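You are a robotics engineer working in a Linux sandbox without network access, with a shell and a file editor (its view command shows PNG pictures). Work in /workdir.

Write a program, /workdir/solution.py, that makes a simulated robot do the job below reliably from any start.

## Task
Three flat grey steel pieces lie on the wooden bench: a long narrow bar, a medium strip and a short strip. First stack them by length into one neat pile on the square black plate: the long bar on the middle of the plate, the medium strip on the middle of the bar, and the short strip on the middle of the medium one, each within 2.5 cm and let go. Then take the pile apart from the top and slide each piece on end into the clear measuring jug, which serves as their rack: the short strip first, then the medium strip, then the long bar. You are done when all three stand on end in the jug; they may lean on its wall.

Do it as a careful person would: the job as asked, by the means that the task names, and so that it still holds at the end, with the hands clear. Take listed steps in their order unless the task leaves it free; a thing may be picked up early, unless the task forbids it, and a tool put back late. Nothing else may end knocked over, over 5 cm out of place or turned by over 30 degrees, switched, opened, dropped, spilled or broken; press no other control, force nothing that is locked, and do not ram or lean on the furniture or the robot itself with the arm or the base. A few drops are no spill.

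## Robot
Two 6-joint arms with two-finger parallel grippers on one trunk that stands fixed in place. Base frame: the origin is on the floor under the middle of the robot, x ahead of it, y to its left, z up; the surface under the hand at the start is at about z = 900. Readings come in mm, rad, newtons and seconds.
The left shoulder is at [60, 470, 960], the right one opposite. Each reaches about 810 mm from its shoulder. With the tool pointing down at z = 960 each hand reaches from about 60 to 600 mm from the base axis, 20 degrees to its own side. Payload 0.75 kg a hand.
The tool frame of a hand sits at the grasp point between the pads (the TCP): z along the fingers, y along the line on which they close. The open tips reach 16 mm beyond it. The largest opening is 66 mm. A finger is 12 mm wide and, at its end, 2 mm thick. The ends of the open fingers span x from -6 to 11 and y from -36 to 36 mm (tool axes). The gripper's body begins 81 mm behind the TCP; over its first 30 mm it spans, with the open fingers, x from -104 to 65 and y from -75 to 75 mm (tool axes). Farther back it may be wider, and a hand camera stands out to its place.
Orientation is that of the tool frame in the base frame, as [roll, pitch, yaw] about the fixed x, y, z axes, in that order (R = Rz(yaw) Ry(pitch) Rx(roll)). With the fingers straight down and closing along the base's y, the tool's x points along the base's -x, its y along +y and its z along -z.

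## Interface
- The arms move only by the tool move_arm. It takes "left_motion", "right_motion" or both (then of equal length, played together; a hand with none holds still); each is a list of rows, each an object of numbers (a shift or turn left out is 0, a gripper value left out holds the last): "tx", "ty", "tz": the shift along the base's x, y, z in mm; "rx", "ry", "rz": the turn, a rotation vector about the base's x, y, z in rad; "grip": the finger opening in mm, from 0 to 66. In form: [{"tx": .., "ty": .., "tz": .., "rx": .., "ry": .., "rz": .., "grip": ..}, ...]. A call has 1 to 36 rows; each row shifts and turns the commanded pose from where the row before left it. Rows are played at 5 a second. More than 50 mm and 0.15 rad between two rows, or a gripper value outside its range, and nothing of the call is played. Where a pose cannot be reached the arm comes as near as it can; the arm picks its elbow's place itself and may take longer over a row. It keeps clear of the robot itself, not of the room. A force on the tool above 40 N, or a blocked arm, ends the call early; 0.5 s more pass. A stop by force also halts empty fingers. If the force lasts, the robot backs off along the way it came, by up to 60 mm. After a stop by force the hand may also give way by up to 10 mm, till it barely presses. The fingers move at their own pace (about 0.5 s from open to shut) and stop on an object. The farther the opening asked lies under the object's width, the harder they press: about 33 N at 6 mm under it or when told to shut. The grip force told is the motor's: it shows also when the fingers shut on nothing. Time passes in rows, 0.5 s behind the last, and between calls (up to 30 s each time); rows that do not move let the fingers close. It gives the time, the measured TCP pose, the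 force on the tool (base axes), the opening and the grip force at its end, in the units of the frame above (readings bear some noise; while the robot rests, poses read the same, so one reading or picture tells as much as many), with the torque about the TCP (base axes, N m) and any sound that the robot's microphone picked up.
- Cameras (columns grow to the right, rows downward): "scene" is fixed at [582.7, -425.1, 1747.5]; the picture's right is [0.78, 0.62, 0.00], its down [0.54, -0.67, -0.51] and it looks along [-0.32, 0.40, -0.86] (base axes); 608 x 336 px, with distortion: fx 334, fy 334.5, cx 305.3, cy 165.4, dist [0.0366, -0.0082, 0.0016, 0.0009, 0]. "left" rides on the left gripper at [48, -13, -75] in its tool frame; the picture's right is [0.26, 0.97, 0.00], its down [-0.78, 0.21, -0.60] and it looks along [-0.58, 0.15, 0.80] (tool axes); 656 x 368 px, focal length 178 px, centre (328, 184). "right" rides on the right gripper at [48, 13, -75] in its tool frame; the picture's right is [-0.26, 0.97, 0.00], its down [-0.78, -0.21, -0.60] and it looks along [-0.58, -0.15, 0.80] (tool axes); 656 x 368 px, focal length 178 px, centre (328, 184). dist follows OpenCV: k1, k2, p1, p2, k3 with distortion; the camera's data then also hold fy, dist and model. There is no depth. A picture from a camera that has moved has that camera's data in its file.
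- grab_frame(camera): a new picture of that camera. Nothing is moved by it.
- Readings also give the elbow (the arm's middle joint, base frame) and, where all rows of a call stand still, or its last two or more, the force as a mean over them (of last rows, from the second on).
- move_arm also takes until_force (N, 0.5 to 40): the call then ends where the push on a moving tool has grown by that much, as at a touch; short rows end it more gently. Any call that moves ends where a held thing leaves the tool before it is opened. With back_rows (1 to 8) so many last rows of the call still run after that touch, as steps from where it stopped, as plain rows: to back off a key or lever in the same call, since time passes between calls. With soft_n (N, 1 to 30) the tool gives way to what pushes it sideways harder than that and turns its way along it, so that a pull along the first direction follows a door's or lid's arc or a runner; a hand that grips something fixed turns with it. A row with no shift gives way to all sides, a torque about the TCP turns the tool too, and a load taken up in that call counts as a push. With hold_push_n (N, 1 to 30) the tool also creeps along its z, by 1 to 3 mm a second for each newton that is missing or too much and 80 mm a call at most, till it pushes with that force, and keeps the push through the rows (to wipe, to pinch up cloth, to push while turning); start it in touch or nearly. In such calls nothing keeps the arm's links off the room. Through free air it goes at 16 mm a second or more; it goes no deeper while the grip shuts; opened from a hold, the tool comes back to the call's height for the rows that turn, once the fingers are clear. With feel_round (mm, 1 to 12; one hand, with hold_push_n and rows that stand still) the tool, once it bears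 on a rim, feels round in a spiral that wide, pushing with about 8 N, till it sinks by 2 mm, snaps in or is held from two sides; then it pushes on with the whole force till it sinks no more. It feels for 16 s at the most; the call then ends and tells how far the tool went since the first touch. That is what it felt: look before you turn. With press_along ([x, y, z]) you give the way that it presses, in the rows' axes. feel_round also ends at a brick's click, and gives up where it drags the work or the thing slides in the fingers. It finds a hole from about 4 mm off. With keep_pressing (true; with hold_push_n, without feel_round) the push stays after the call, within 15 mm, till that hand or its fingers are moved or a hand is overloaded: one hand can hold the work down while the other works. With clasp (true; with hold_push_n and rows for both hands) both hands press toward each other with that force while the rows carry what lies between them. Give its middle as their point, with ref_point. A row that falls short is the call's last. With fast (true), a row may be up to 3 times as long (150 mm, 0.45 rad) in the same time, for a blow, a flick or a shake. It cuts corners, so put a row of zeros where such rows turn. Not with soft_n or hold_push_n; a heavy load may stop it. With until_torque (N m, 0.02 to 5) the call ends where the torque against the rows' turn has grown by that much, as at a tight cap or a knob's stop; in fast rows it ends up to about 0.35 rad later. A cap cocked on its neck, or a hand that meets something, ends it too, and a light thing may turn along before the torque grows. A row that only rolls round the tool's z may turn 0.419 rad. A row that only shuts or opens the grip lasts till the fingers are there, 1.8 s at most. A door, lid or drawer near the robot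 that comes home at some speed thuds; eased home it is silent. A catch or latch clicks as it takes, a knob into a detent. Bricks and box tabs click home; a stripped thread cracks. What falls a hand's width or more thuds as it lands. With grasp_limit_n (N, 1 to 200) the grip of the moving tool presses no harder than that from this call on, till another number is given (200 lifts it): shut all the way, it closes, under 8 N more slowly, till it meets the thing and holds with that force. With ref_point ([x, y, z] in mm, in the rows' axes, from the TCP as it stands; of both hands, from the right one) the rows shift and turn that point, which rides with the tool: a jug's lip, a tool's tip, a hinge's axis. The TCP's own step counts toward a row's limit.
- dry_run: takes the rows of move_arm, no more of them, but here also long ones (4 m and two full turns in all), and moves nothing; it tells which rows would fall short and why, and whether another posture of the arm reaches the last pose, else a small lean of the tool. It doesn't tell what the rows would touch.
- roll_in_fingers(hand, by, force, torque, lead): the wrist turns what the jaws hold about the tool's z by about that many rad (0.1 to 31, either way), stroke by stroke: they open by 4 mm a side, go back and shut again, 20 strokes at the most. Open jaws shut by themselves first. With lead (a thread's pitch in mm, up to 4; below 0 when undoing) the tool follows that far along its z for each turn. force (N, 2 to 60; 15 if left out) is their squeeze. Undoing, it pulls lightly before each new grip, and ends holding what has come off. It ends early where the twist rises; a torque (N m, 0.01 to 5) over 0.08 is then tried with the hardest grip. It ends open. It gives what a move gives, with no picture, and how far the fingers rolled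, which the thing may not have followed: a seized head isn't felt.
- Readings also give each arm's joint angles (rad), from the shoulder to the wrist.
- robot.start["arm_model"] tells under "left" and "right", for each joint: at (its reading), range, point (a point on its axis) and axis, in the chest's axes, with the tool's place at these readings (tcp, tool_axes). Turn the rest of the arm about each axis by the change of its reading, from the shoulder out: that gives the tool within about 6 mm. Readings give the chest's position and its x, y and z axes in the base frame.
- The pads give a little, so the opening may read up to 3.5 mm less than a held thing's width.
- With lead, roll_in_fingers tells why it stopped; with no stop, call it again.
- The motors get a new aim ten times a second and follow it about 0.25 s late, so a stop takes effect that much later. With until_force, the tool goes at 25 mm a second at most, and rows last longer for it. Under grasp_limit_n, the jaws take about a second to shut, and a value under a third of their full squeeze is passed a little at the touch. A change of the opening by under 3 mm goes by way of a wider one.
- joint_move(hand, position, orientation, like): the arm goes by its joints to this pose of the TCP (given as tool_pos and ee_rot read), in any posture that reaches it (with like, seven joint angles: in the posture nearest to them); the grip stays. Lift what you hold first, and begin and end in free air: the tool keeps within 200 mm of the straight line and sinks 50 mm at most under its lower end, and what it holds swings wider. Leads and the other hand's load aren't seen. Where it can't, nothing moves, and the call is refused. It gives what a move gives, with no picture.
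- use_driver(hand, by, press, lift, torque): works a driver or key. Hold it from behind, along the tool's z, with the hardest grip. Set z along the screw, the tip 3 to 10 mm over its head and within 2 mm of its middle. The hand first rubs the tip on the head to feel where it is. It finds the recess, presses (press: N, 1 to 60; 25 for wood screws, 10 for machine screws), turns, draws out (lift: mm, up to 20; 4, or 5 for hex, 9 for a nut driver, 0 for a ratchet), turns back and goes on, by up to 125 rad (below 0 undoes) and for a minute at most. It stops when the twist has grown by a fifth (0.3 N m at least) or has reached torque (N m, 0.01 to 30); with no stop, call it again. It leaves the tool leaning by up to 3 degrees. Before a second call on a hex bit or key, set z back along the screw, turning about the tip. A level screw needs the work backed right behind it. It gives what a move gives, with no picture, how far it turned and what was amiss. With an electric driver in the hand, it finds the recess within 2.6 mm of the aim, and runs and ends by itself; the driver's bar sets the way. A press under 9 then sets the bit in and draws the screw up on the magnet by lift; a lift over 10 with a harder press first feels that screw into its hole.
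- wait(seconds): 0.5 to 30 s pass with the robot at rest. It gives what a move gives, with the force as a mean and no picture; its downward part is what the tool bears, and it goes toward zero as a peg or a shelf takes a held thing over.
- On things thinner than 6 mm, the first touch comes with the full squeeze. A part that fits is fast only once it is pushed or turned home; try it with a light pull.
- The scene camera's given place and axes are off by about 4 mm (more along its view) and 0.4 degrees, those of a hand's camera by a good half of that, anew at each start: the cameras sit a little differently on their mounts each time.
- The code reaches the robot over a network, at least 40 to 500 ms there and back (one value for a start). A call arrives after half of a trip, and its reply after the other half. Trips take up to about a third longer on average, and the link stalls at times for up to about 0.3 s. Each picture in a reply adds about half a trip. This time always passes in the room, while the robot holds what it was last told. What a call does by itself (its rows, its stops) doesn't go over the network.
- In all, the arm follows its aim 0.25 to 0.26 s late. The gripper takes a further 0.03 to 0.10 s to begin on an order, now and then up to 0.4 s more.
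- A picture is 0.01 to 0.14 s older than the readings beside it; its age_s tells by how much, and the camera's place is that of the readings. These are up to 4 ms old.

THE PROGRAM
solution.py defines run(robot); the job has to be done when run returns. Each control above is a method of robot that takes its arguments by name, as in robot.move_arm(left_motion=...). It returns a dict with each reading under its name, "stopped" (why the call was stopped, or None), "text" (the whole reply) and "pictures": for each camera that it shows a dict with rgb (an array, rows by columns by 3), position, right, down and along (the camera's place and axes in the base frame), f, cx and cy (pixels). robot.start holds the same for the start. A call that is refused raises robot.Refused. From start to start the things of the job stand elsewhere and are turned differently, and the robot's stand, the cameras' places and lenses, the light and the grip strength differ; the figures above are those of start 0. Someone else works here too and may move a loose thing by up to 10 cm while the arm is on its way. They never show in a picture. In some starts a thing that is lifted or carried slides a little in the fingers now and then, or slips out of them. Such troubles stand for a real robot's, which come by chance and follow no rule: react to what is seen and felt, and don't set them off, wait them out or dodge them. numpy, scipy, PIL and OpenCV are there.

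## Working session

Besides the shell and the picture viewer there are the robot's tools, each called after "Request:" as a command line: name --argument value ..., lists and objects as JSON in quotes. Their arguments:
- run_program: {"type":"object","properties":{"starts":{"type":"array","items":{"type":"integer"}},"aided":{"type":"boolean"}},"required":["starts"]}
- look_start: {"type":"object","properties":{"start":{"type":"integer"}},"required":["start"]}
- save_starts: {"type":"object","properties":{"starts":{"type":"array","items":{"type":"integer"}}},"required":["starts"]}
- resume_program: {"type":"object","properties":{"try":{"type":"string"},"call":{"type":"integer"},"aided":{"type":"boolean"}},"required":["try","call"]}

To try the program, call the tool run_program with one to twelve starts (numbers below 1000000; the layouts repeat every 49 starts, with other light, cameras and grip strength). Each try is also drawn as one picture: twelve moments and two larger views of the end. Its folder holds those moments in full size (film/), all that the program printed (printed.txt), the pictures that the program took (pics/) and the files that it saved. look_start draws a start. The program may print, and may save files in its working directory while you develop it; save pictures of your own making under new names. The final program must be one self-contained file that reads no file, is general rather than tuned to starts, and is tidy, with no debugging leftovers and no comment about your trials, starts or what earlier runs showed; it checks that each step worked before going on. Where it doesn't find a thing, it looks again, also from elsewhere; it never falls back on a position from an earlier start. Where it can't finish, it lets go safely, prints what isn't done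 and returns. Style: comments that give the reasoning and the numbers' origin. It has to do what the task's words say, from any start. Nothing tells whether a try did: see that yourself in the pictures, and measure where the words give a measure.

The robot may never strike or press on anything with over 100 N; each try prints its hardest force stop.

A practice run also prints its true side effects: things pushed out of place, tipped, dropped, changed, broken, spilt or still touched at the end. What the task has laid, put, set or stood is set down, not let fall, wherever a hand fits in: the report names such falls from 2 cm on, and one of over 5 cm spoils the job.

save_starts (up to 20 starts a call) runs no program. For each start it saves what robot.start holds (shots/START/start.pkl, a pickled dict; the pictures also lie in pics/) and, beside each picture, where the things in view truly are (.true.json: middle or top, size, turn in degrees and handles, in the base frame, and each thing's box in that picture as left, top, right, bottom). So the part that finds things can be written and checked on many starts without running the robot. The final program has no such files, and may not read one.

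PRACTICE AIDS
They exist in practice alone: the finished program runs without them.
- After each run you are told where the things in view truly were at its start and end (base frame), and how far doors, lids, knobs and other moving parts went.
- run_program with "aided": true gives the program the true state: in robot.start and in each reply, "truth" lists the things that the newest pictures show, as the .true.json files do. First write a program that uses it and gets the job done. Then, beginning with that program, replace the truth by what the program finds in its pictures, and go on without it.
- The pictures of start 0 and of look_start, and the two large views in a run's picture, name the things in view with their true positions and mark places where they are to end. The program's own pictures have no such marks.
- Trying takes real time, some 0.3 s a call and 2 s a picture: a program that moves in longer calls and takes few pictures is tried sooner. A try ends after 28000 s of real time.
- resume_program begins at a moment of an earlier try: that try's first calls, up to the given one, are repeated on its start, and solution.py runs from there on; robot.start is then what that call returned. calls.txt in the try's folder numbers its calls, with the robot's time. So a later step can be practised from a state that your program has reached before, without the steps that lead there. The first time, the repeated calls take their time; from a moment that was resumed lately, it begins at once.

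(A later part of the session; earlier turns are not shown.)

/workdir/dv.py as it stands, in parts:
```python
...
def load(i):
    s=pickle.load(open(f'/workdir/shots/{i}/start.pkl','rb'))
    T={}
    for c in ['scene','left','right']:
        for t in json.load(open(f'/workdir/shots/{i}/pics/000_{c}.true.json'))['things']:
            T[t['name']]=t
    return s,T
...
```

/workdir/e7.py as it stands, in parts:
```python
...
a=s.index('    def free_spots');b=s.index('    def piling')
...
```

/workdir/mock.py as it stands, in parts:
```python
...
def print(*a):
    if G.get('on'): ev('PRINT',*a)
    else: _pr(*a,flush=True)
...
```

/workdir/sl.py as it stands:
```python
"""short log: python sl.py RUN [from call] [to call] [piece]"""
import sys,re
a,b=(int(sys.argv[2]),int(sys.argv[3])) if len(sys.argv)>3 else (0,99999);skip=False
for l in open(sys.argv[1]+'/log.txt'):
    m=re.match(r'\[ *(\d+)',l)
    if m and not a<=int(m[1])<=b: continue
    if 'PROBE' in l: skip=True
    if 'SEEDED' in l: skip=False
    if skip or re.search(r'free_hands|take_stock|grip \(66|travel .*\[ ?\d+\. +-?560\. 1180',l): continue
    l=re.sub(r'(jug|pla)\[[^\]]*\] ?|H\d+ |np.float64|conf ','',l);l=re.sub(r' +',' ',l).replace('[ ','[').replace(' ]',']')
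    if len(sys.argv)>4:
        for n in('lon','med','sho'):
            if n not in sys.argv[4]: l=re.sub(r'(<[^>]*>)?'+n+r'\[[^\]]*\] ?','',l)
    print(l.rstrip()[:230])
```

View /workdir/dev/a.png

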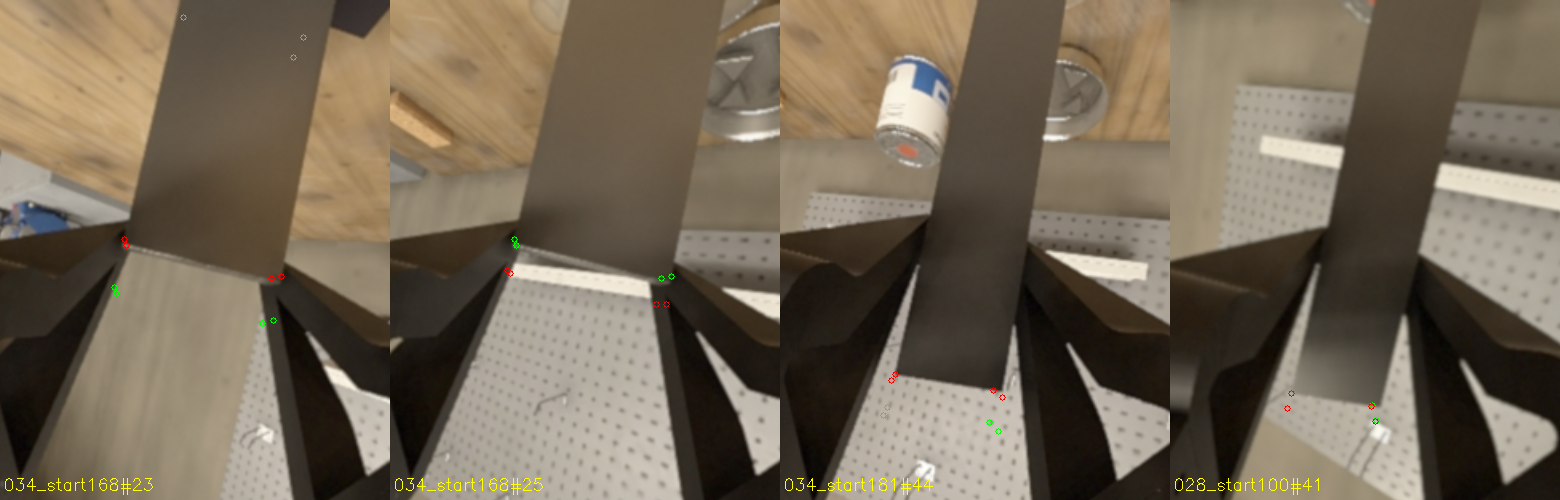

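```bash
cd /workdir; export OMP_NUM_THREADS=1; cat runs/042_start21/printed.txt; python sl.py runs/042_start21 0 9999 lon | grep -n "" | tail -75 | head -50
```

```text
[83] Trying again: the long bar has slipped out of the fingers.
[132] Trying again: TEST 1 long bar side -67 along 22 yaw 11.
[163] Trying again: the long bar does not lie as it did.
[193] Trying again: the long bar does not lie as it did.
[225] Trying again: the long bar does not lie as it did.
[257] Trying again: the long bar does not lie as it did.
[290] Trying again: the long bar does not lie as it did.
[321] Given up: the long bar does not lie as it did. Not done: building the pile, standing the short strip in the jug, standing the medium strip in the jug, standing the long bar in the jug.
END ('lon', 10, 900.0, 222) ('med', 0, 900.0, 420) ('sho', 0, 900.0, 199)
calls 170 looks 28 cpu 21
5:[14 33] travel right [529. -452. 1044.] yt[18. -0.] off [0.3 -0.4 3.] room 368 el 51
6:[15 33] look#2 right cam [-0.7 -2.8 -0.2] f seen lon[2.4 -2.5 0.3] 0.1s
7:[21 44] travel left [482. 298. 1074.] yt[-24. 10.] off [0.8 -0.5 0.] room 114 el 60
8:[22 44] look#3 left cam [1.5 -2.9 3.8] f,sho seen lon[1.4 -1.1 0.3] 0.1s
9:[25 52] travel left [310. -60. 1058.] yt[-66. 30.] off [0.1 -1.4 -1.1] room 145 el 49
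10:[26 52] look#4 left cam [0.7 5. 2.9] f,jug,lon,med,pla seen lon[1.7 -1.3 0.2] 0.1s
11:[26 52] pick right long bar 0.00
12:[32 68] travel right [472. -257. 962.] yt[0. 10.] off [-1.6 -1.1 -0.6] room 181 el 76
13:[33 68] look#5 right cam [-1.9 -0.3 -0.3] f,lon,med seen lon lon[2.2 -1.5 0.3] 0.1s
14:[35 70] grip ((46.0),) -> 46.0
15:[43 79] lower -> 2.0 off [0.1 0.3 2.1] el 78
16:[44 79] look#6 right cam [0.1 -0.4 -0.2] lon,med seen lon lon[2.3 -1.6 0.3] 0.1s
17:[45 81] grip (0, 200.0) -> 29.5
18:[46 83] PRINT Trying again: the long bar has slipped out of the fingers.
19:[47 84] STOPPED stopped in row 1 (right hand): the held thing left the tool; the commanded pose is now the
20:[54 94] look#7 scene cam [-0.3 0.2 -0.3] jug,lon,med,pla,sho lon=1.00 seen jug,lon,med,pla,sho lon[2.5 -1.5 0.] 0.3s
21:[54 94] STOCK lon[2.5 -1.5 0.]
22:[54 94] pick right long bar 0.00
23:[57 101] travel right [470. -259. 962.] yt[0. 10.] off [0.3 0.4 -0.7] room 181 el 76
24:[58 101] look#8 right cam [0.2 0.1 0.1] f,lon,med seen lon lon[2.5 -1.6 0.] 0.1s
25:[59 103] grip ((46.0),) -> 46.1
26:[67 112] lower -> 1.3 off [-0.1 0.2 1.2] el 79
27:[68 112] look#9 right cam [-0.1 -0.1 0.2] lon,med seen lon lon[2.5 -1.6 0.] 0.1s
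28:[69 113] grip (0, 200.0) -> 29.8
29:[74 124] travel right [371. -75. 971.] yt[137. 10.] off [1.9 -1.4 0.2] room 93 el 50 held err [-1.2 -2. 6.6] tilt 2 z [943.0, 960.0]
30:[79 132] grip (0,) -> 0.2
31:[79 132] PRINT Trying again: TEST 1 long bar side -67 along 22 yaw 11.
32:[86 144] look#10 scene cam [-0.3 0.5 0.2] jug,lon,med,pla,sho lon=0.90 seen jug,lon,med,pla,sho <[905.3 1.7 9.2] t10 z906.0>lon[1.7 -1.8 -0.1] 0.2s
33:[86 144] STOCK <[905.3 1.7 9.2] t10 z906.0>lon[1.7 -1.8 -0.1]
34:[86 144] relay? long bar ['44.25', 'right', 'drag', '3']
35:[86 144] pick right long bar 0.00
36:[91 160] travel right [401. -87. 961.] yt[139. 37.] off [1.9 1.4 -1.1] room 62 el 32
37:[92 160] look#11 right cam [-1. 1.3 0.4] f lon=0.26/9 seen <[905.3 1.7 9.2] t10 z906.0>lon[1.8 -2. 0.] 0.4s
38:[93 160] look#12 scene cam [0. 0.1 0.1] jug,med,sho lon=0.25/0 seen <[905.3 1.7 9.2] t10 z906.0>lon[1.8 -2.1 0.] 0.2s
39:[94 163] PRINT Trying again: the long bar does not lie as it did.
40:[101 176] look#13 scene cam [-0.2 0.4 0.2] jug,lon,med,pla,sho lon=0.91 seen jug,lon,med,pla,sho <[905.5 1.7 9.6] t10 z906.0>lon[1.9 -2.1 -0.1] 0.2s
41:[101 176] STOCK <[905.5 1.7 9.6] t10 z906.0>lon[1.9 -2.1 -0.1]
42:[101 176] relay? long bar ['44.25', 'right', 'drag', '6']
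43:[101 176] pick right long bar 0.00
44:[106 193] travel right [402. -87. 961.] yt[139. 37.] off [0.1 -0. -0.5] room 62 el 32
45:[107 193] look#14 right cam [-0.4 0.2 -0.] f lon=0.28/9 seen <[905.5 1.7 9.6] t10 z906.0>lon[2. -2.1 0.] 0.4s
46:[108 193] look#15 scene cam [-0. 0.1 0.2] jug,med,sho lon=0.25/0 seen <[905.5 1.7 9.6] t10 z906.0>lon[2. -2.2 0.] 0.2s
47:[108 193] PRINT Trying again: the long bar does not lie as it did.
48:[115 208] look#16 scene cam [-0.2 0.3 0.2] jug,lon,med,pla,sho lon=0.91 seen jug,lon,med,pla,sho <[905.5 1.7 9.6] t10 z906.0>lon[2.1 -2.1 -0.1] 0.3s
49:[115 208] STOCK <[905.5 1.7 9.6] t10 z906.0>lon[2.1 -2.1 -0.1]
50:[115 208] relay? long bar ['44.25', 'right', 'drag', '3']
51:[115 208] pick right long bar 0.00
52:[120 225] travel right [402. -87. 961.] yt[139. 37.] off [-0.4 0.5 0.8] room 62 el 32
53:[121 225] look#17 right cam [-0.1 -0.1 -0.2] f lon=0.27/11 seen <[905.5 1.7 9.6] t10 z906.0>lon[2.2 -2.1 -0.1] 0.5s
54:[122 225] look#18 scene cam [-0. 0.1 0.1] jug,med,sho lon=0.25/0 seen <[905.5 1.7 9.6] t10 z906.0>lon[2.2 -2.1 -0.1] 0.2s
```

```bash
cd /workdir; sed -n 160,346p src/p2.py
```

```text
def remoteness(points):
    """What a find loses at the bench's edges and back, where a tin or goggles can score up to 0.9."""
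    x, y = points[..., 0], np.abs(points[..., 1])
    return np.maximum(np.interp(x, [250, 290, 665, 705], [0.15, 0, 0, 0.3]), np.interp(y, [500, 540], [0, 0.15]))


def jug_radius(z):
    return FOOT_RADIUS + (RIM_RADIUS - FOOT_RADIUS) * (z - BENCH) / (JUG_RIM - BENCH)


def ring(radius, z, count=16):
    return heading(np.arange(count) * 2 * np.pi / count) * radius + UP * z


def water_outline(eye, count):
    """The silhouette of the jug's water for cameras at `eye` (..., 3) from the jug's axis.

    The glass itself hardly shows. Returns points (..., count, 3) and the directions out of it.
    """
    out = ring(1.0, 0.0, count)
    top, foot = ring(jug_radius(WATER_LEVEL) - 2, WATER_LEVEL, count), ring(FOOT_RADIUS, BENCH + 2, count)
    eye = eye[..., None, :]
    shadow = eye + (top - eye) * (eye[..., 2:] - BENCH) / np.maximum(eye[..., 2:] - WATER_LEVEL, 1)
    return np.where(((shadow - foot) * out).sum(-1, keepdims=True) > 0, top, foot), out


class World:
    """Where the things are and how the cameras and arms err, as one Gaussian estimate."""

    def __init__(self, arms):
        self.arms = arms
        # Standard deviations. An arm errs by offsets of its joints (mostly the wrist's), by a
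        # shift as a whole, and by a rest that changes as it moves; its camera sits a little off.
        spreads = {"scene": [5.0] * 3 + [0.007] * 3}
        for side in arms:
            spreads[side, "joints"] = [0.015, 0.012, 0.015, 0.05, 0.04, 0.05]
            spreads[side, "shift"] = [8.0] * 3
            spreads[side, "rest"] = [2.0] * 3 + [0.005] * 3
            spreads[side, "mount"] = [2.3] * 3 + [0.0045] * 3
        spreads.update({name: [1.0] * 3 for name in THINGS})
        ends = np.cumsum([len(s) for s in spreads.values()])
        self.slot = {key: np.arange(end - len(s), end) for (key, s), end in zip(spreads.items(), ends)}
        self.spread = np.concatenate(list(spreads.values()))
        self.state, self.covariance = np.zeros(len(self.spread)), np.diag(self.spread ** 2)
        self.lying = {}      # known things, each after those it lies on: its height and slopes
        self.readings = {}   # each arm's pose as last read
        self.loads = dict.fromkeys(arms)
        self.looked_from = {}
        self.album = []      # the last pictures, each with its camera's pose and its blind spots
        self.handle_votes = np.zeros(len(BEARINGS))
        self.jug_content = WATER_LEVEL  # how high what is in the jug reaches

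    # -- poses

    def true_pose(self, side, reading, state=None):
        state, arm = self.state if state is None else state, self.arms[side]
        T = arm.tool(arm.joints(reading) + state[self.slot[side, "joints"]])
        return nudged(shifted(T, state[self.slot[side, "shift"]]), state[self.slot[side, "rest"]])

    def joints(self, side, T):
        """The joint readings at which the hand truly is at the poses T."""
        T = shifted(nudged(T, -self.state[self.slot[side, "rest"]]), -self.state[self.slot[side, "shift"]])
        return self.arms[side].joints(T) - self.state[self.slot[side, "joints"]]

    def camera(self, picture, state=None):
        state, side = self.state if state is None else state, picture.source
        if side == "scene":
            return nudged(picture.told, state[self.slot[side]])
        mount = self.arms[side].mount
        return (self.true_pose(side, picture.told @ np.linalg.inv(mount), state)
                @ nudged(mount, state[self.slot[side, "mount"]]))

    def tool(self, picture, state=None):
        side = picture.source
        return self.true_pose(side, picture.told @ np.linalg.inv(self.arms[side].mount), state)

    def place(self, name):
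        """A thing's x, y and yaw."""
        return self.state[self.slot[name]].copy()

    def frame(self, name, state=None):
        place = (self.state if state is None else state)[self.slot[name]]
        return pose(np.eye(3), place * [1, 1, 0]) if name == JUG else self.lying_frame(name, place, self.lying[name])

    @staticmethod
    def lying_frame(name, place, rest):
        R = turn(2, place[..., 2]) @ turn(1, -rest[..., 1]) @ turn(0, rest[..., 2])
        return pose(R, place * [1, 1, 0] + UP * (rest[..., :1] + SIZE[name][2] / 2))

    def flat_things(self, but=()):
        return [name for name in self.lying if name != JUG and name not in but]

    def gap(self, name, points):
        """How far points lie outside a flat thing, seen from above; below 0 inside it."""
        x, y, yaw = self.place(name)
        beyond = np.abs((points[..., :2] - [x, y]) @ turn(2, yaw)[:2, :2]) - np.array(SIZE[name][:2]) / 2
        return length(np.maximum(beyond, 0)) + np.minimum(beyond.max(-1), 0)

    def ground(self, points, but=(), margin=0.0):
        """The height of what lies at, or within `margin` of, the points."""
        height = np.full(points.shape[:-1], BENCH)
        for name in self.flat_things(but):
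            top = self.lying[name][0] + SIZE[name][2]
            height = np.where(self.gap(name, points) < margin, np.maximum(height, top), height)
        return height

    def height_at(self, name, points):
        """The height of a flat thing's top over the points."""
        frame = self.frame(name)
        return frame[2, 3] + (SIZE[name][2] / 2 - (points - frame[:3, 3])[..., :2] @ frame[:2, 2]) / frame[2, 2]

    def firm_point(self, name, near):
        """The point of a piece nearest to `near` on which fingers can press without tipping it."""
        points = carry(self.frame(name), body(name, (37, 17, 1)))
        gaps = points[:, 2] - self.ground(points, [name])
        base = cv2.convexHull(points[gaps < max(gaps.min(), 0) + 1.5, :2].astype(np.float32))
        points = np.vstack([near, points])
        depth = np.array([cv2.pointPolygonTest(base, (x, y), True) for x, y, _ in points])
        return points[np.argmax(np.minimum(depth, 9) - length((points - near)[:, :2]) / 20)]

    def resting(self, name, places, counts=(37, 17, 1)):
        """The height and slopes at which a flat thing comes to rest at the places: as low as its ground allows.

        It rests on three feet around its middle. The ground that stands highest over their plane
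        takes the place of one of them, until none does.
        """
        local = body(name, counts, -2.0) + [0.013, 0.007, 0]  # askew, so that no two feet line up with the middle
        heights = self.ground(carry(pose(turn(2, places[..., 2]), places * [1, 1, 0]), local),
                              THINGS if name == PLATE else [name, *self.lying_on(name)]).reshape(-1, len(local))
        terms, rows = np.c_[np.ones(len(local)), local[:, :2]], np.arange(len(heights))
        feet = np.tile([0, counts[1] - 1, len(local) - 1 - counts[1] // 2], (len(rows), 1))
        for _ in range(12):
            inverse = np.linalg.inv(terms[feet])
            planes = (inverse @ heights[rows[:, None], feet, None])[..., 0]
            highest = np.argmax(heights - planes @ terms.T, 1)
            feet[rows, np.argmax((terms[highest, None] @ inverse)[:, 0] / inverse[:, 0], 1)] = highest
        return np.round(planes, 6).reshape(places.shape)

    def put(self, name, place, spread=6.0):
        """Forget where a thing was, and take it to be at `place` within `spread`."""
        slot = self.slot[name]
        self.state[slot] = place
        self.covariance[slot] = self.covariance[:, slot] = 0
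        self.covariance[slot, slot] = np.square([spread, spread, spread / 100])
        self.lying[name] = None if name == JUG else self.resting(name, self.place(name))

    def lose(self, name, point=(0, 0)):
        """Forget where a thing is. The search for it goes round the point, if one is given."""
        self.put(name, [*point[:2], 0])
        del self.lying[name]

    def doubt(self):
        """Allow for the pieces having been nudged since the last pictures."""
        self.album = []
        for name in PIECES:
            self.covariance[self.slot[name], self.slot[name]] += np.square([3, 3, 2 * DEG])

    def lying_on(self, name):
        """The pieces that lie on a flat thing."""
        order = self.flat_things()
        undersides = {other: carry(self.frame(other), body(other, (12, 3, 1)))
                      for other in order if name in order[:order.index(other)] and other != PLATE}
        return [other for other, points in undersides.items()
                if ((self.gap(name, points) < 0) & (points[:, 2] > self.height_at(name, points) - 3)).any()]

    def neighbours(self, name):
        """The pieces that lie within a finger's room of this one, and under no other."""
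        points = carry(self.frame(name), body(name, (12, 3, 1)))
        return [other for other in self.flat_things([PLATE, name])
                if self.gap(other, points).min() < 12 and not self.lying_on(other)]

    # -- what a picture can show

    def arm_shapes(self, side, T):
        """Convex shapes that enclose an arm whose hand is at T."""
        arm = self.arms[side]
        joints = [arm.shoulder - 60 * UP, arm.elbow(arm.joints(T)), arm.wrist(T)]
        ball = np.concatenate([ring(42, 0, 8), ring(30, 30, 4), ring(30, -30, 4)])
        links = [np.concatenate([a + ball, b + ball]) for a, b in zip(joints, joints[1:])]
        if self.loads[side]:
            links.append(carry(T @ self.loads[side].frame, body(self.loads[side].name)))
        return links + [carry(T, part) for part in (
            block((-30, 30), (-75, 75), (-70, -120)), block((-104, 65), (-28, 28), (-70, -140)),
            block((-45, 45), (-35, 35), (-100, -215)),
            np.concatenate([finger_sections(OPEN, s)[:4].reshape(-1, 3) for s in (-1, 1)]))]
```

```bash
cd /workdir; sed -n 384,764p src/p2.py
```

```text
    @staticmethod
    def fingertips(picture):
        lines = []
        for side in (-1, 1):
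            corners = (FINGERTIP + [0, picture.opening / 2, 0]) * [1, side, 1]
            lines += [(corners[k], corners[k + 1], corners[k:k + 2].mean(0) - corners.mean(0)) for k in (0, 2, 3)]
        return Outline(None, lines, picture.black_edge, 12)

    def view(self, picture, outline, state):
        frame = self.frame(outline.name, state) if outline.name else self.tool(picture, state)
        return outline.seen(picture, self.camera(picture, state), frame)

    def sensitivity(self, picture, outlines, state):
        """How the stretches' middles move in the picture with each number of the state."""
        def middles(state):
            camera = self.camera(picture, state)
            frames = [self.frame(o.name, state) if o.name else self.tool(picture, state) for o in outlines]
            return picture.pixels(camera, np.concatenate(
                [carry(f, o.points.mean(1)) for f, o in zip(frames, outlines)]))

        sources = [picture.source] + [o.name for o in outlines]
        base = middles(state)
        rates = np.zeros(base.shape + state.shape)
        for key, slot in self.slot.items():
            if key in sources or key[0] in sources:
                for i in slot:
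                    rates[..., i] = (middles(state + 1e-4 * (np.arange(len(state)) == i)) - base) / 1e-4
        return rates

    # -- learning from pictures

    def prepare(self, picture):
        """Let the estimate age since the last look, and read the wood's tint off the picture."""
        side = picture.source
        if side != "scene":
            last = self.looked_from.get(side, picture.told)
            self.looked_from[side] = picture.told
            moved = length(picture.told[:3, 3] - last[:3, 3]) + 200 * length((picture.told - last)[:3, :3].ravel())
            kept, slot = np.exp(-(moved + 5) / 400), self.slot[side, "rest"]
            self.state[slot] *= kept
            self.covariance[slot] *= kept
            self.covariance[:, slot] *= kept
            self.covariance[slot, slot] += (1 - kept ** 2) * self.spread[slot] ** 2
        pixels = picture.pixels(self.camera(picture), WORKTOP)
        free = (sample(self.blind(picture, None), pixels) < 0.2) & (self.ground(WORKTOP, margin=10) == BENCH)
        picture.wood = np.percentile(tint(sample(picture.rgb, pixels[free]) if free.sum() > 30 else picture.rgb), 60)

    def align(self, picture):
        """A first guess of the state that brings the known outlines onto the picture's edges.

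        It tries a grid over the three ways in which the outlines are least certain to lie.
        """
        blind = self.blind(picture, None)
        outlines = [self.outline(picture, name) for name in self.lying]
        if not outlines:
            return self.state
        views = [self.view(picture, o, self.state) for o in outlines]
        pixels, normals = np.concatenate([v[0].mean(1) for v in views]), np.concatenate([v[1] for v in views])
        shown = sample(blind, pixels) < 0.2
        if shown.sum() < 6:
            return self.state
        values, vectors = np.linalg.eigh(self.covariance)
        root = vectors * np.sqrt(np.maximum(values, 0))
        rates = self.sensitivity(picture, outlines, self.state)[shown] @ root
        _, sizes, ways = np.linalg.svd(rates.reshape(-1, len(root)) / np.sqrt(shown.sum()), full_matrices=False)
        steps = np.stack(grid(*[np.linspace(-3, 3, 1 + 2 * int(min(s + 0.7, 13))) if s > 0.3 else [0]
                                for s in sizes[:3]]), -1)
        tried = pixels[shown] + np.einsum("nij,kj->kni", rates @ ways[:3].T, steps)
        inner, outer = tried - 2.5 * normals[shown], tried + 2.5 * normals[shown]
        contrast = picture.grey_edge(sample(picture.rgb, inner), sample(picture.rgb, outer))
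        contrast = np.where(sample(blind, inner) + sample(blind, outer) < 0.2, contrast, 0.3)
        best = np.argmax(contrast.sum(1) - 0.3 * (steps ** 2).sum(1))
        return self.state + root @ (steps[best] @ ways[:3])

    def refine(self, picture, state):
        """Fit the estimate to the picture's edges, beginning at `state`.

        Returns the things that the picture shows where they are thought to be.
        """
        outlines = [self.outline(picture, name) for name in self.lying]
        if picture.source != "scene" and picture.opening > OPEN - 3:
            outlines.append(self.fingertips(picture))
        covariance = self.covariance
        for reach in (8, 5, 3, 2):
            used, offsets, normals, groups, chosen, confirmed = [], [], [], [], [], set()
            for outline in outlines:
                pixels, normal = self.view(picture, outline, state)
                blind = self.blind(picture, outline.name, state) if outline.name else picture.blind(None, [], 0)
                offset, strength, shown = picture.snap(pixels, normal, reach, outline.contrast, blind)
                shown &= length(pixels[:, -1] - pixels[:, 0]) > 1.5
                good = shown & (strength > 0.45)
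                if good.sum() >= max(shown.sum() / 2, 3):
                    backdrop = self.backdrop(picture, self.camera(picture, state), outline.name)
                    if self.confirms(outline, shown, good, sample(backdrop, pixels.mean(1) + 3 * normal) > 1.5):
                        confirmed.add(outline.name)
                    used.append(outline)
                    chosen.append(good)
                    offsets.append(offset)
                    normals.append(normal)
                    groups.append(100 * len(used) + outline.edge * (outline.name != JUG))
            if not used:
                break
            good = np.concatenate(chosen)
            offsets, normals, groups = (np.concatenate(v)[good] for v in (offsets, normals, groups))
            H = np.einsum("ni,nij->nj", normals, self.sensitivity(picture, used, state)[good])
            innovation = offsets + H @ (state - self.state)
            # A stretch is good to half a pixel, and those of one edge share as much again.
            # Those that the fit leaves far off count for less.
            shared = H @ self.covariance @ H.T + 0.4 ** 2 * (groups[:, None] == groups)
            left = offsets * 0.5
            for _ in range(4):
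                inverse = np.linalg.inv(shared + np.diag(0.5 ** 2 * (1 + (left / (0.25 * reach)) ** 2) ** 2))
                gain = self.covariance @ H.T @ inverse
                state = self.state + gain @ innovation
                left = innovation - H @ (state - self.state)
            covariance = self.covariance - gain @ H @ self.covariance
        if used:
            self.state, self.covariance = state, (covariance + covariance.T) / 2
        return confirmed

    def confirms(self, outline, shown, good, on_steel):
        """Whether enough of a thing's edges were found to rule out that it has been shifted."""
        if outline.name in (JUG, None):
            return good.sum() >= max(0.7 * shown.sum(), 9)
        found = np.bincount(outline.edge, good) > 0.6 * np.bincount(outline.edge, shown)
        if found.sum() >= 3 and outline.name != PLATE and not self.lying_on(outline.name):
            return True
        # A corner will do if little speaks against it. Steel need not show an edge against steel.
        return found[::2].any() and found[1::2].any() and good.sum() >= 0.8 * (good | shown & ~on_steel).sum()

    def feel(self, side, height):
        """Learn from a touch that the fingertips are at this height, within a millimetre."""
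        def tips(state):
            return tip_height(self.true_pose(side, self.readings[side], state))

        H = np.array([tips(self.state + 1e-4 * e) - tips(self.state) for e in np.eye(len(self.state))]) / 1e-4
        gain = self.covariance @ H / (H @ self.covariance @ H + 1.0)
        self.state = self.state + gain * (height - tips(self.state))
        self.covariance = self.covariance - np.outer(gain, H @ self.covariance)

    # -- searching

    def search_flat(self, picture, name, area, height, prefer=None):
        """The best place for a flat thing whose top is at `height`, with its score.

        The picture is warped to a view from above, in which each side of the rectangle is scored
        by the share of it that is an edge. A side that is hidden scores a little, so a whole
        rectangle gets 1, one with a hidden end about 0.7 and one with a wrong end under 0.5.
        """
        camera, middle = self.camera(picture), np.array([area[0] + area[1], area[2] + area[3]]) / 2
        grain = length(camera[:3, 3] - [*middle, height]) / picture.focal[0]
        cell, skip = (2.0, 1) if grain < 1.2 else (2.0, 2) if grain < 2 else (3.0, 3)
        half = np.array(SIZE[name][:2]) / 2 / cell
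        count = int(np.hypot(area[1] - area[0], area[3] - area[2]) / cell + 2 * half[0]) + 8
        steps = (np.arange(count) - (count - 1) / 2) * cell
        points = np.stack(np.meshgrid(steps + middle[0], steps + middle[1], [height]), -1)[:, :, 0]
        pixels = picture.pixels(camera, points)
        rgb, shown = sample(picture.rgb, pixels), sample(self.blind(picture, name), pixels) < 0.2
        allowed = (np.abs(points[..., :2] - middle) <= [(area[1] - area[0]) / 2, (area[3] - area[2]) / 2]).all(-1)
        bonus = np.where(allowed, -remoteness(points), -9.0)
        for other in self.flat_things([name, *self.lying_on(name)]):
            if name != PLATE and self.lying[other][0] + SIZE[other][2] > height - SIZE[name][2] + 3:
                bonus -= 9 * (self.gap(other, points) < 0)
        if prefer is not None:
            bonus -= 0.1 * np.minimum(length(points[..., :2] - prefer[:2]) / 15, 1)
        plan = np.dstack([picture.grey(rgb), shade(rgb), shown, bonus]).astype(np.float32)

        def score(yaw):
            warp = cv2.getRotationMatrix2D(((count - 1) / 2,) * 2, float(yaw / DEG), 1)
            grey, light, seen, extra = cv2.split(cv2.warpAffine(plan, warp, (count, count), borderValue=(0, 0, 0, -9)))
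            sides, views = [], []
            for axis, reach, span in ((1, half[0], half[1]), (0, half[1], half[0])):
                (a, b), (light_a, light_b), (seen_a, seen_b) = (
                    (np.roll(v, skip, axis), np.roll(v, -skip - 1, axis)) for v in (grey, light, seen))
                both = (seen_a * seen_b > 0.9).astype(np.float32)
                step = a * b * 0.8 * np.minimum(np.abs(light_a - light_b) / 0.25, 1)
                box = (1, int(2 * span) - 2 | 1) if axis else (int(2 * span) - 2 | 1, 1)
                view = cv2.blur(both, box)
                for sign in (1, -1):
                    move = -int(round(sign * reach - 0.5))
                    views.append(np.roll(view, move, axis))
                    sides.append(np.roll(cv2.blur((sign * (a - b) + step) * both, box), move, axis)
                                 + 0.45 * (1 - views[-1]))
            inside = cv2.blur(np.where(seen > 0.9, grey, 0.8), [int(2 * h) - 2 * skip | 1 for h in half])
            total = 0.125 * sum(sides) + 0.5 * np.minimum.reduce(sides) - (1 - inside) + extra
            row, column = np.unravel_index(np.argmax(total), total.shape)
            xy = middle + turn(2, yaw)[:2, :2] @ [steps[column], steps[row]]
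            return float(total[row, column]), (xy[0], xy[1], yaw)

        first = 0 if prefer is None else prefer[2]
        best = max(score(first + a * DEG) for a in range(0, 90 if name == PLATE else 180, 4))
        return max(score(best[1][2] + a * DEG) for a in (-2, -1, 0, 1, 2))

    def novelties(self, name, picture, camera, blind):
        """Layers of a picture: grey, shade, the backdrop (below 0 where blind), and whether that is covered.

        The last is -1 where wood or plate show as they should, 1 where they do not, and 0 on steel.
        """
        backdrop = np.where(blind > 0.2, -50, self.backdrop(picture, camera, name))
        grey, light = picture.grey(picture.rgb), shade(picture.rgb)
        plate = np.percentile(light[backdrop == 1], 40) if (backdrop == 1).any() else 0
        covered = np.select([backdrop == 0, backdrop == 1], [grey, np.clip((light - plate - 0.15) / 0.25, 0, 1)], 0.5)
        return np.dstack([grey, light, backdrop, 2 * covered - 1]).astype(np.float32)

    @staticmethod
    def heap_score(name, frames, reach, picture, camera, layers):
        """How much a piece at `frames` explains, within `reach`, of what the other things do not: up to 3.

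        Also returns how much of each of its sides shows as an edge.
        """
        top = SIZE[name][2] / 2
        outline = Outline(name, rectangle(name, [top] * 4), None, 15)
        middles = outline.points.mean(1)
        edge, beyond, face = (picture.pixels(camera, carry(frames, points)) for points in (
            middles, middles + reach * outline.outward, body(name, (8, 3, 1), -6.0) * [1, 1, 0] + UP * top))
        step = (beyond - edge) * np.maximum(2 / (length(beyond - edge)[..., None] + 1e-6), 1)
        grey, light, backdrop, _ = np.moveaxis(sample(layers, np.stack([edge - step, edge + step, edge])), -1, 0)
        # On steel an edge may be no more than a thin line, and it shows only six times out of ten.
        found = np.clip(grey[0] - grey[1] + grey[0] * grey[1] * np.clip(np.ptp(light, 0) / 0.15 - 0.3, 0, 1), 0, 1)
        with_it = np.where(backdrop[1] > 1.5, 0.6, 0.9)
        without = np.select([np.abs(backdrop[0] - backdrop[1]) < 0.3, backdrop[:2].min(0) > 1.5], [0.15, 0.6], 0.9)
        odds = (with_it * found + (1 - with_it) * (1 - found)) / (without * found + (1 - without) * (1 - found))
        shown = backdrop.min(0) >= 0
        return ((shown * (np.log(odds) + (found - 0.5) / 2)).mean(-1) + sample(layers, face)[..., 3].mean(-1),
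                [(shown * found)[:, outline.edge == k].mean(-1) for k in range(4)])

    def search_heap(self, name):
        """The best score, place and rest for a piece on or against other things, by all the album's pictures.

        The best of a coarse grid are varied ever more finely. A trial's last three numbers shift
        the ground under it, since a millimetre can decide whether the piece lies flat or leans.
        """
        views = [(*view[:2], self.novelties(name, *view)) for view in self.album]
        x0, x1, y0, y1 = self.whereabouts(name)
        places = np.stack(grid(np.arange(x0, x1, 12), np.arange(y0, y1, 12), np.arange(0, 180, 12) * DEG), -1)
        trials = np.c_[places, 0 * places][self.ground(places, [name], SIZE[name][0] / 2) > BENCH]
        best, random, unit = (-np.inf, None, None), np.random.default_rng(0), np.array([1, 1, DEG, 0.6, 0.6, DEG / 3])
        for reach in (8, 6, 4, 3, 2, 1.5, 1) if len(trials) else ():
            rests = self.resting(name, trials[:, :3] + trials[:, 3:], (13, 7, 1) if reach > 3 else (25, 17, 1))
            frames = self.lying_frame(name, trials[:, :3], rests)
            scores, sides = zip(*[self.heap_score(name, frames, reach, *view) for view in views])
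            score = np.mean(scores, 0) + np.max(sides, 0).min(0) - (length((trials / unit)[:, 3:]) / 20) ** 2
            order = np.argsort(-score)
            best = score[order[0]], trials[order[0], :3], rests[order[0]]
            _, distinct = np.unique(np.round(trials[order] / unit / reach), axis=0, return_index=True)
            elite = trials[order[np.sort(distinct)[:int(12 * reach)]]]
            changes = random.normal(size=(20 * len(elite), 6)) * unit * 0.6 * reach
            trials = np.concatenate([elite, np.repeat(elite, 20, 0) + changes])
        return best

    def untangle(self, names):
        """Search for pieces that have fallen onto other things, and return the one that shows best, if any does."""
        finds = [(*self.search_heap(name), name) for name in names if name in PIECES]
        score, place, rest, name = max(finds, key=lambda find: find[0], default=[0] * 4)
        if score < 1.7:  # what the short strip can score on the bare medium one, whose edges it shares
            return set()
        self.moved_to(name, place, 3.0)
        self.lying[name] = rest
        return {name}

    def search_jug(self, picture, area, prefer=None):
        """The best place for the jug, with its score: 1 for a grey disc of water that ends all round.

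        The wall under the water's surface may mirror the wood, so the colours are compared across it.
        """
        camera, blind = self.camera(picture), self.blind(picture, JUG)
        radius = jug_radius(WATER_LEVEL) - WALL
        disc = np.concatenate([ring(radius * share, WATER_LEVEL, n) for share, n in ((0.2, 3), (0.5, 8), (0.75, 13))])

        def score(x, y):
            axes = np.stack([x, y, 0 * x], -1)
            points, out = water_outline(camera[:3, 3] - axes, 24)
            pixels = picture.pixels(camera, axes[:, None] + np.stack(np.broadcast_arrays(
                disc, ring(radius - 5, WATER_LEVEL, 24), points + 5 * out, points + 14 * out)))
            (middle, brim, beside, beyond), shown = sample(picture.rgb, pixels), sample(blind, pixels) < 0.2
            # Against a grey background the water has no outline. What is hidden scores a little.
            edge = np.where(shown[1] & shown[2] & (picture.grey(beyond) < 0.95),
                            np.clip((tint(beside) - tint(brim) - 0.05) / 0.15, -1, 1), 0.25)
            dry = np.where(shown[0], 1 - np.minimum(2 * picture.grey(middle), 1), 0.2)
            total = (edge - dry).mean(1) - remoteness(axes) - (self.ground(axes, margin=FOOT_RADIUS - 15) > BENCH)
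            if prefer is not None:
                total -= 0.1 * np.minimum(np.hypot(x - prefer[0], y - prefer[1]) / 30, 1)
            best = np.argmax(total)
            return float(total[best]), (x[best], y[best], 0.0)

        _, (x, y, _) = score(*grid(np.arange(area[0], area[1], 5), np.arange(area[2], area[3], 5)))
        return score(*grid(x + np.arange(-5, 6), y + np.arange(-5, 6)))

    def vote_handle(self, picture):
        """Add this picture's evidence on the handle: a band that is greyer than both its sides."""
        camera, axis = self.camera(picture), self.frame(JUG)[:3, 3]
        points = axis + heading(BEARINGS)[:, None] * HANDLE[:, :1] + UP * HANDLE[:, 1:2]
        pixels = picture.pixels(camera, points)
        along = np.gradient(pixels, axis=1)
        normals = along[..., ::-1] * [-1, 1] / (length(along)[..., None] + 1e-9)
        # The handle is a flat strap, some 8 mm thick.
        wide = picture.pixels(camera, points + heading(BEARINGS + np.pi / 2)[:, None] * HANDLE[:, 2:]) - pixels
        scale = picture.focal[0] / length(points - camera[:3, 3])
        reach = (np.abs((wide * normals).sum(-1)) + 7 * scale + 1)[..., None] * normals
        glass = carry(self.frame(JUG), np.concatenate([ring(jug_radius(z), z) for z in (BENCH, JUG_RIM)]))
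        blind = np.maximum(self.blind(picture, JUG), picture.blind(camera, [glass], 0))
        probes = np.stack([pixels, pixels - reach, pixels + reach])
        smooth = cv2.GaussianBlur(picture.rgb, (0, 0), 0.8)
        middle, left, right = tint(sample(smooth, probes))
        shown = (sample(blind, probes).max(0) < 0.2) & (np.minimum(left, right) > picture.wood - 0.25)
        # Wood grain alone makes up to 0.02 of tint.
        self.handle_votes += (shown * np.clip((np.minimum(left, right) - middle - 0.02) / 0.04, -0.5, 1.5)).sum(1)

    def handle_bearings(self):
        """Which bearings the handle may have, as far as the pictures tell."""
        return self.handle_votes > self.handle_votes.max() - 5

    def whereabouts(self, name):
        """The area in which a thing is searched for: around its place if it has one, else the whole bench."""
        # Someone may have moved it by 10 cm, and one that has slipped may have toppled farther.
        return around(self.place(name), 115 if name in self.lying else 170) if self.place(name).any() else AREA

    def relocate(self, picture, name):
        """Search the picture for a thing, and return the best score and place."""
        known, place, area = name in self.lying, self.place(name), self.whereabouts(name)
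        if name == JUG:
            return self.search_jug(picture, area, place if known else None)
        if name == PLATE:
            return self.search_flat(picture, name, area, BENCH + SIZE[name][2] / 2, place if known else None)
        level = self.lying[name][0] if known else BENCH
        best = self.search_flat(picture, name, area, level + SIZE[name][2], place if known else None)
        if best[0] < SURE and level > BENCH + 2:  # it may have been pushed off what it lay on
            best = max(best, self.search_flat(picture, name, area, BENCH + SIZE[name][2], place))
        return best

    def heaped(self, name, place):
        """Whether a piece at this place would lie on another one."""
        points = carry(pose(turn(2, place[2]), [*place[:2], 0]), body(name, (12, 3, 1)))
        return (self.ground(points, [PLATE, name, *self.lying_on(name)]) > BENCH).any()

    def moved_to(self, name, place, spread=15.0):
        """Take note that a thing lies elsewhere; what lay on it is taken to have gone along."""
        old = self.place(name)
        riders = self.lying_on(name)
        turned = wrap(place[2] - old[2], np.pi / 2 if name == PLATE else np.pi)
        for thing in [name] + riders:
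            self.lying.pop(thing, None)
        self.put(name, place, spread)
        if name == PLATE:
            self.lying = {PLATE: self.lying[PLATE], **self.lying}
        for rider in riders:
            self.put(rider, [*place[:2], turned] + turn(2, turned) @ (self.place(rider) - old * [1, 1, 0]))
        if name == JUG and length((old - place)[:2]) > 20:
            self.handle_votes[:] = 0

    def study(self, picture, wanted):
        """Learn from a picture, search it for the wanted things, and return those that it shows."""
        self.prepare(picture)
        before, kept = (self.state.copy(), self.covariance.copy()), True
        confirmed = self.refine(picture, self.align(picture))
        # What lies under a piece that has stayed has stayed too.
        seen = {name for name in wanted if confirmed.intersection([name, *self.lying_on(name)])}
        for name in [name for name in wanted if name not in seen]:
            score, place = self.relocate(picture, name)
            step = self.place(name) - place
            stayed = (name in self.lying and length(step[:2]) < 10
                      and abs(wrap(step[2], np.pi / 2 if name == PLATE else np.pi)) < 5 * DEG)
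            near = SURE - 0.1 * (name == JUG)  # the pieces in it hide some of its water
            if stayed and score > LIKELY:
                seen.add(name)
            elif name in PIECES and self.heaped(name, place):
                continue  # one picture does not tell how it leans
            elif score > (near if self.place(name).any() else PLAIN):
                if kept:  # the fit so far has used a wrong place
                    self.state, self.covariance = before
                    kept = False
                self.moved_to(name, place)
                seen.add(name)
        if not kept:
            confirmed = self.refine(picture, self.align(picture))
        if JUG in confirmed | seen and self.handle_bearings().sum() > 5:
            self.vote_handle(picture)
        self.album = self.album[-3:] + [(picture, self.camera(picture), self.blind(picture, None))]
        return seen
```

```bash
cd /workdir; export OMP_NUM_THREADS=1; python lk.py runs/042_start21 11 10; cp dev/a.png dev/b.png; python lk.py runs/042_start21 11 12 -p; python -c "
import cv2,numpy as np
cv2.imwrite('dev/a.png',np.vstack([cv2.imread('dev/b.png'),cv2.imread('dev/a.png')]))"; python - <<'E'
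import pickle
L=pickle.load(open('/workdir/runs/042_start21/log.pkl','rb'));print(L['looks'][11]['T']['sawn flat bar'],L['looks'][11]['T']['scaly cover plate'])
E
```

```text
{'name': 'sawn flat bar', 'centre': [371.0, -71.0, 911.0], 'size': [220.0, 30.0, 10.0], 'yaw': -41.0, 'tilt': 10, 'foot_top_z': [900.0, 922.0]} {'name': 'scaly cover plate', 'centre': [325.0, -127.0, 903.0], 'size': [140.0, 140.0, 6.0], 'yaw': -142.0, 'tilt': 0, 'foot_top_z': [900.0, 906.0]}
```

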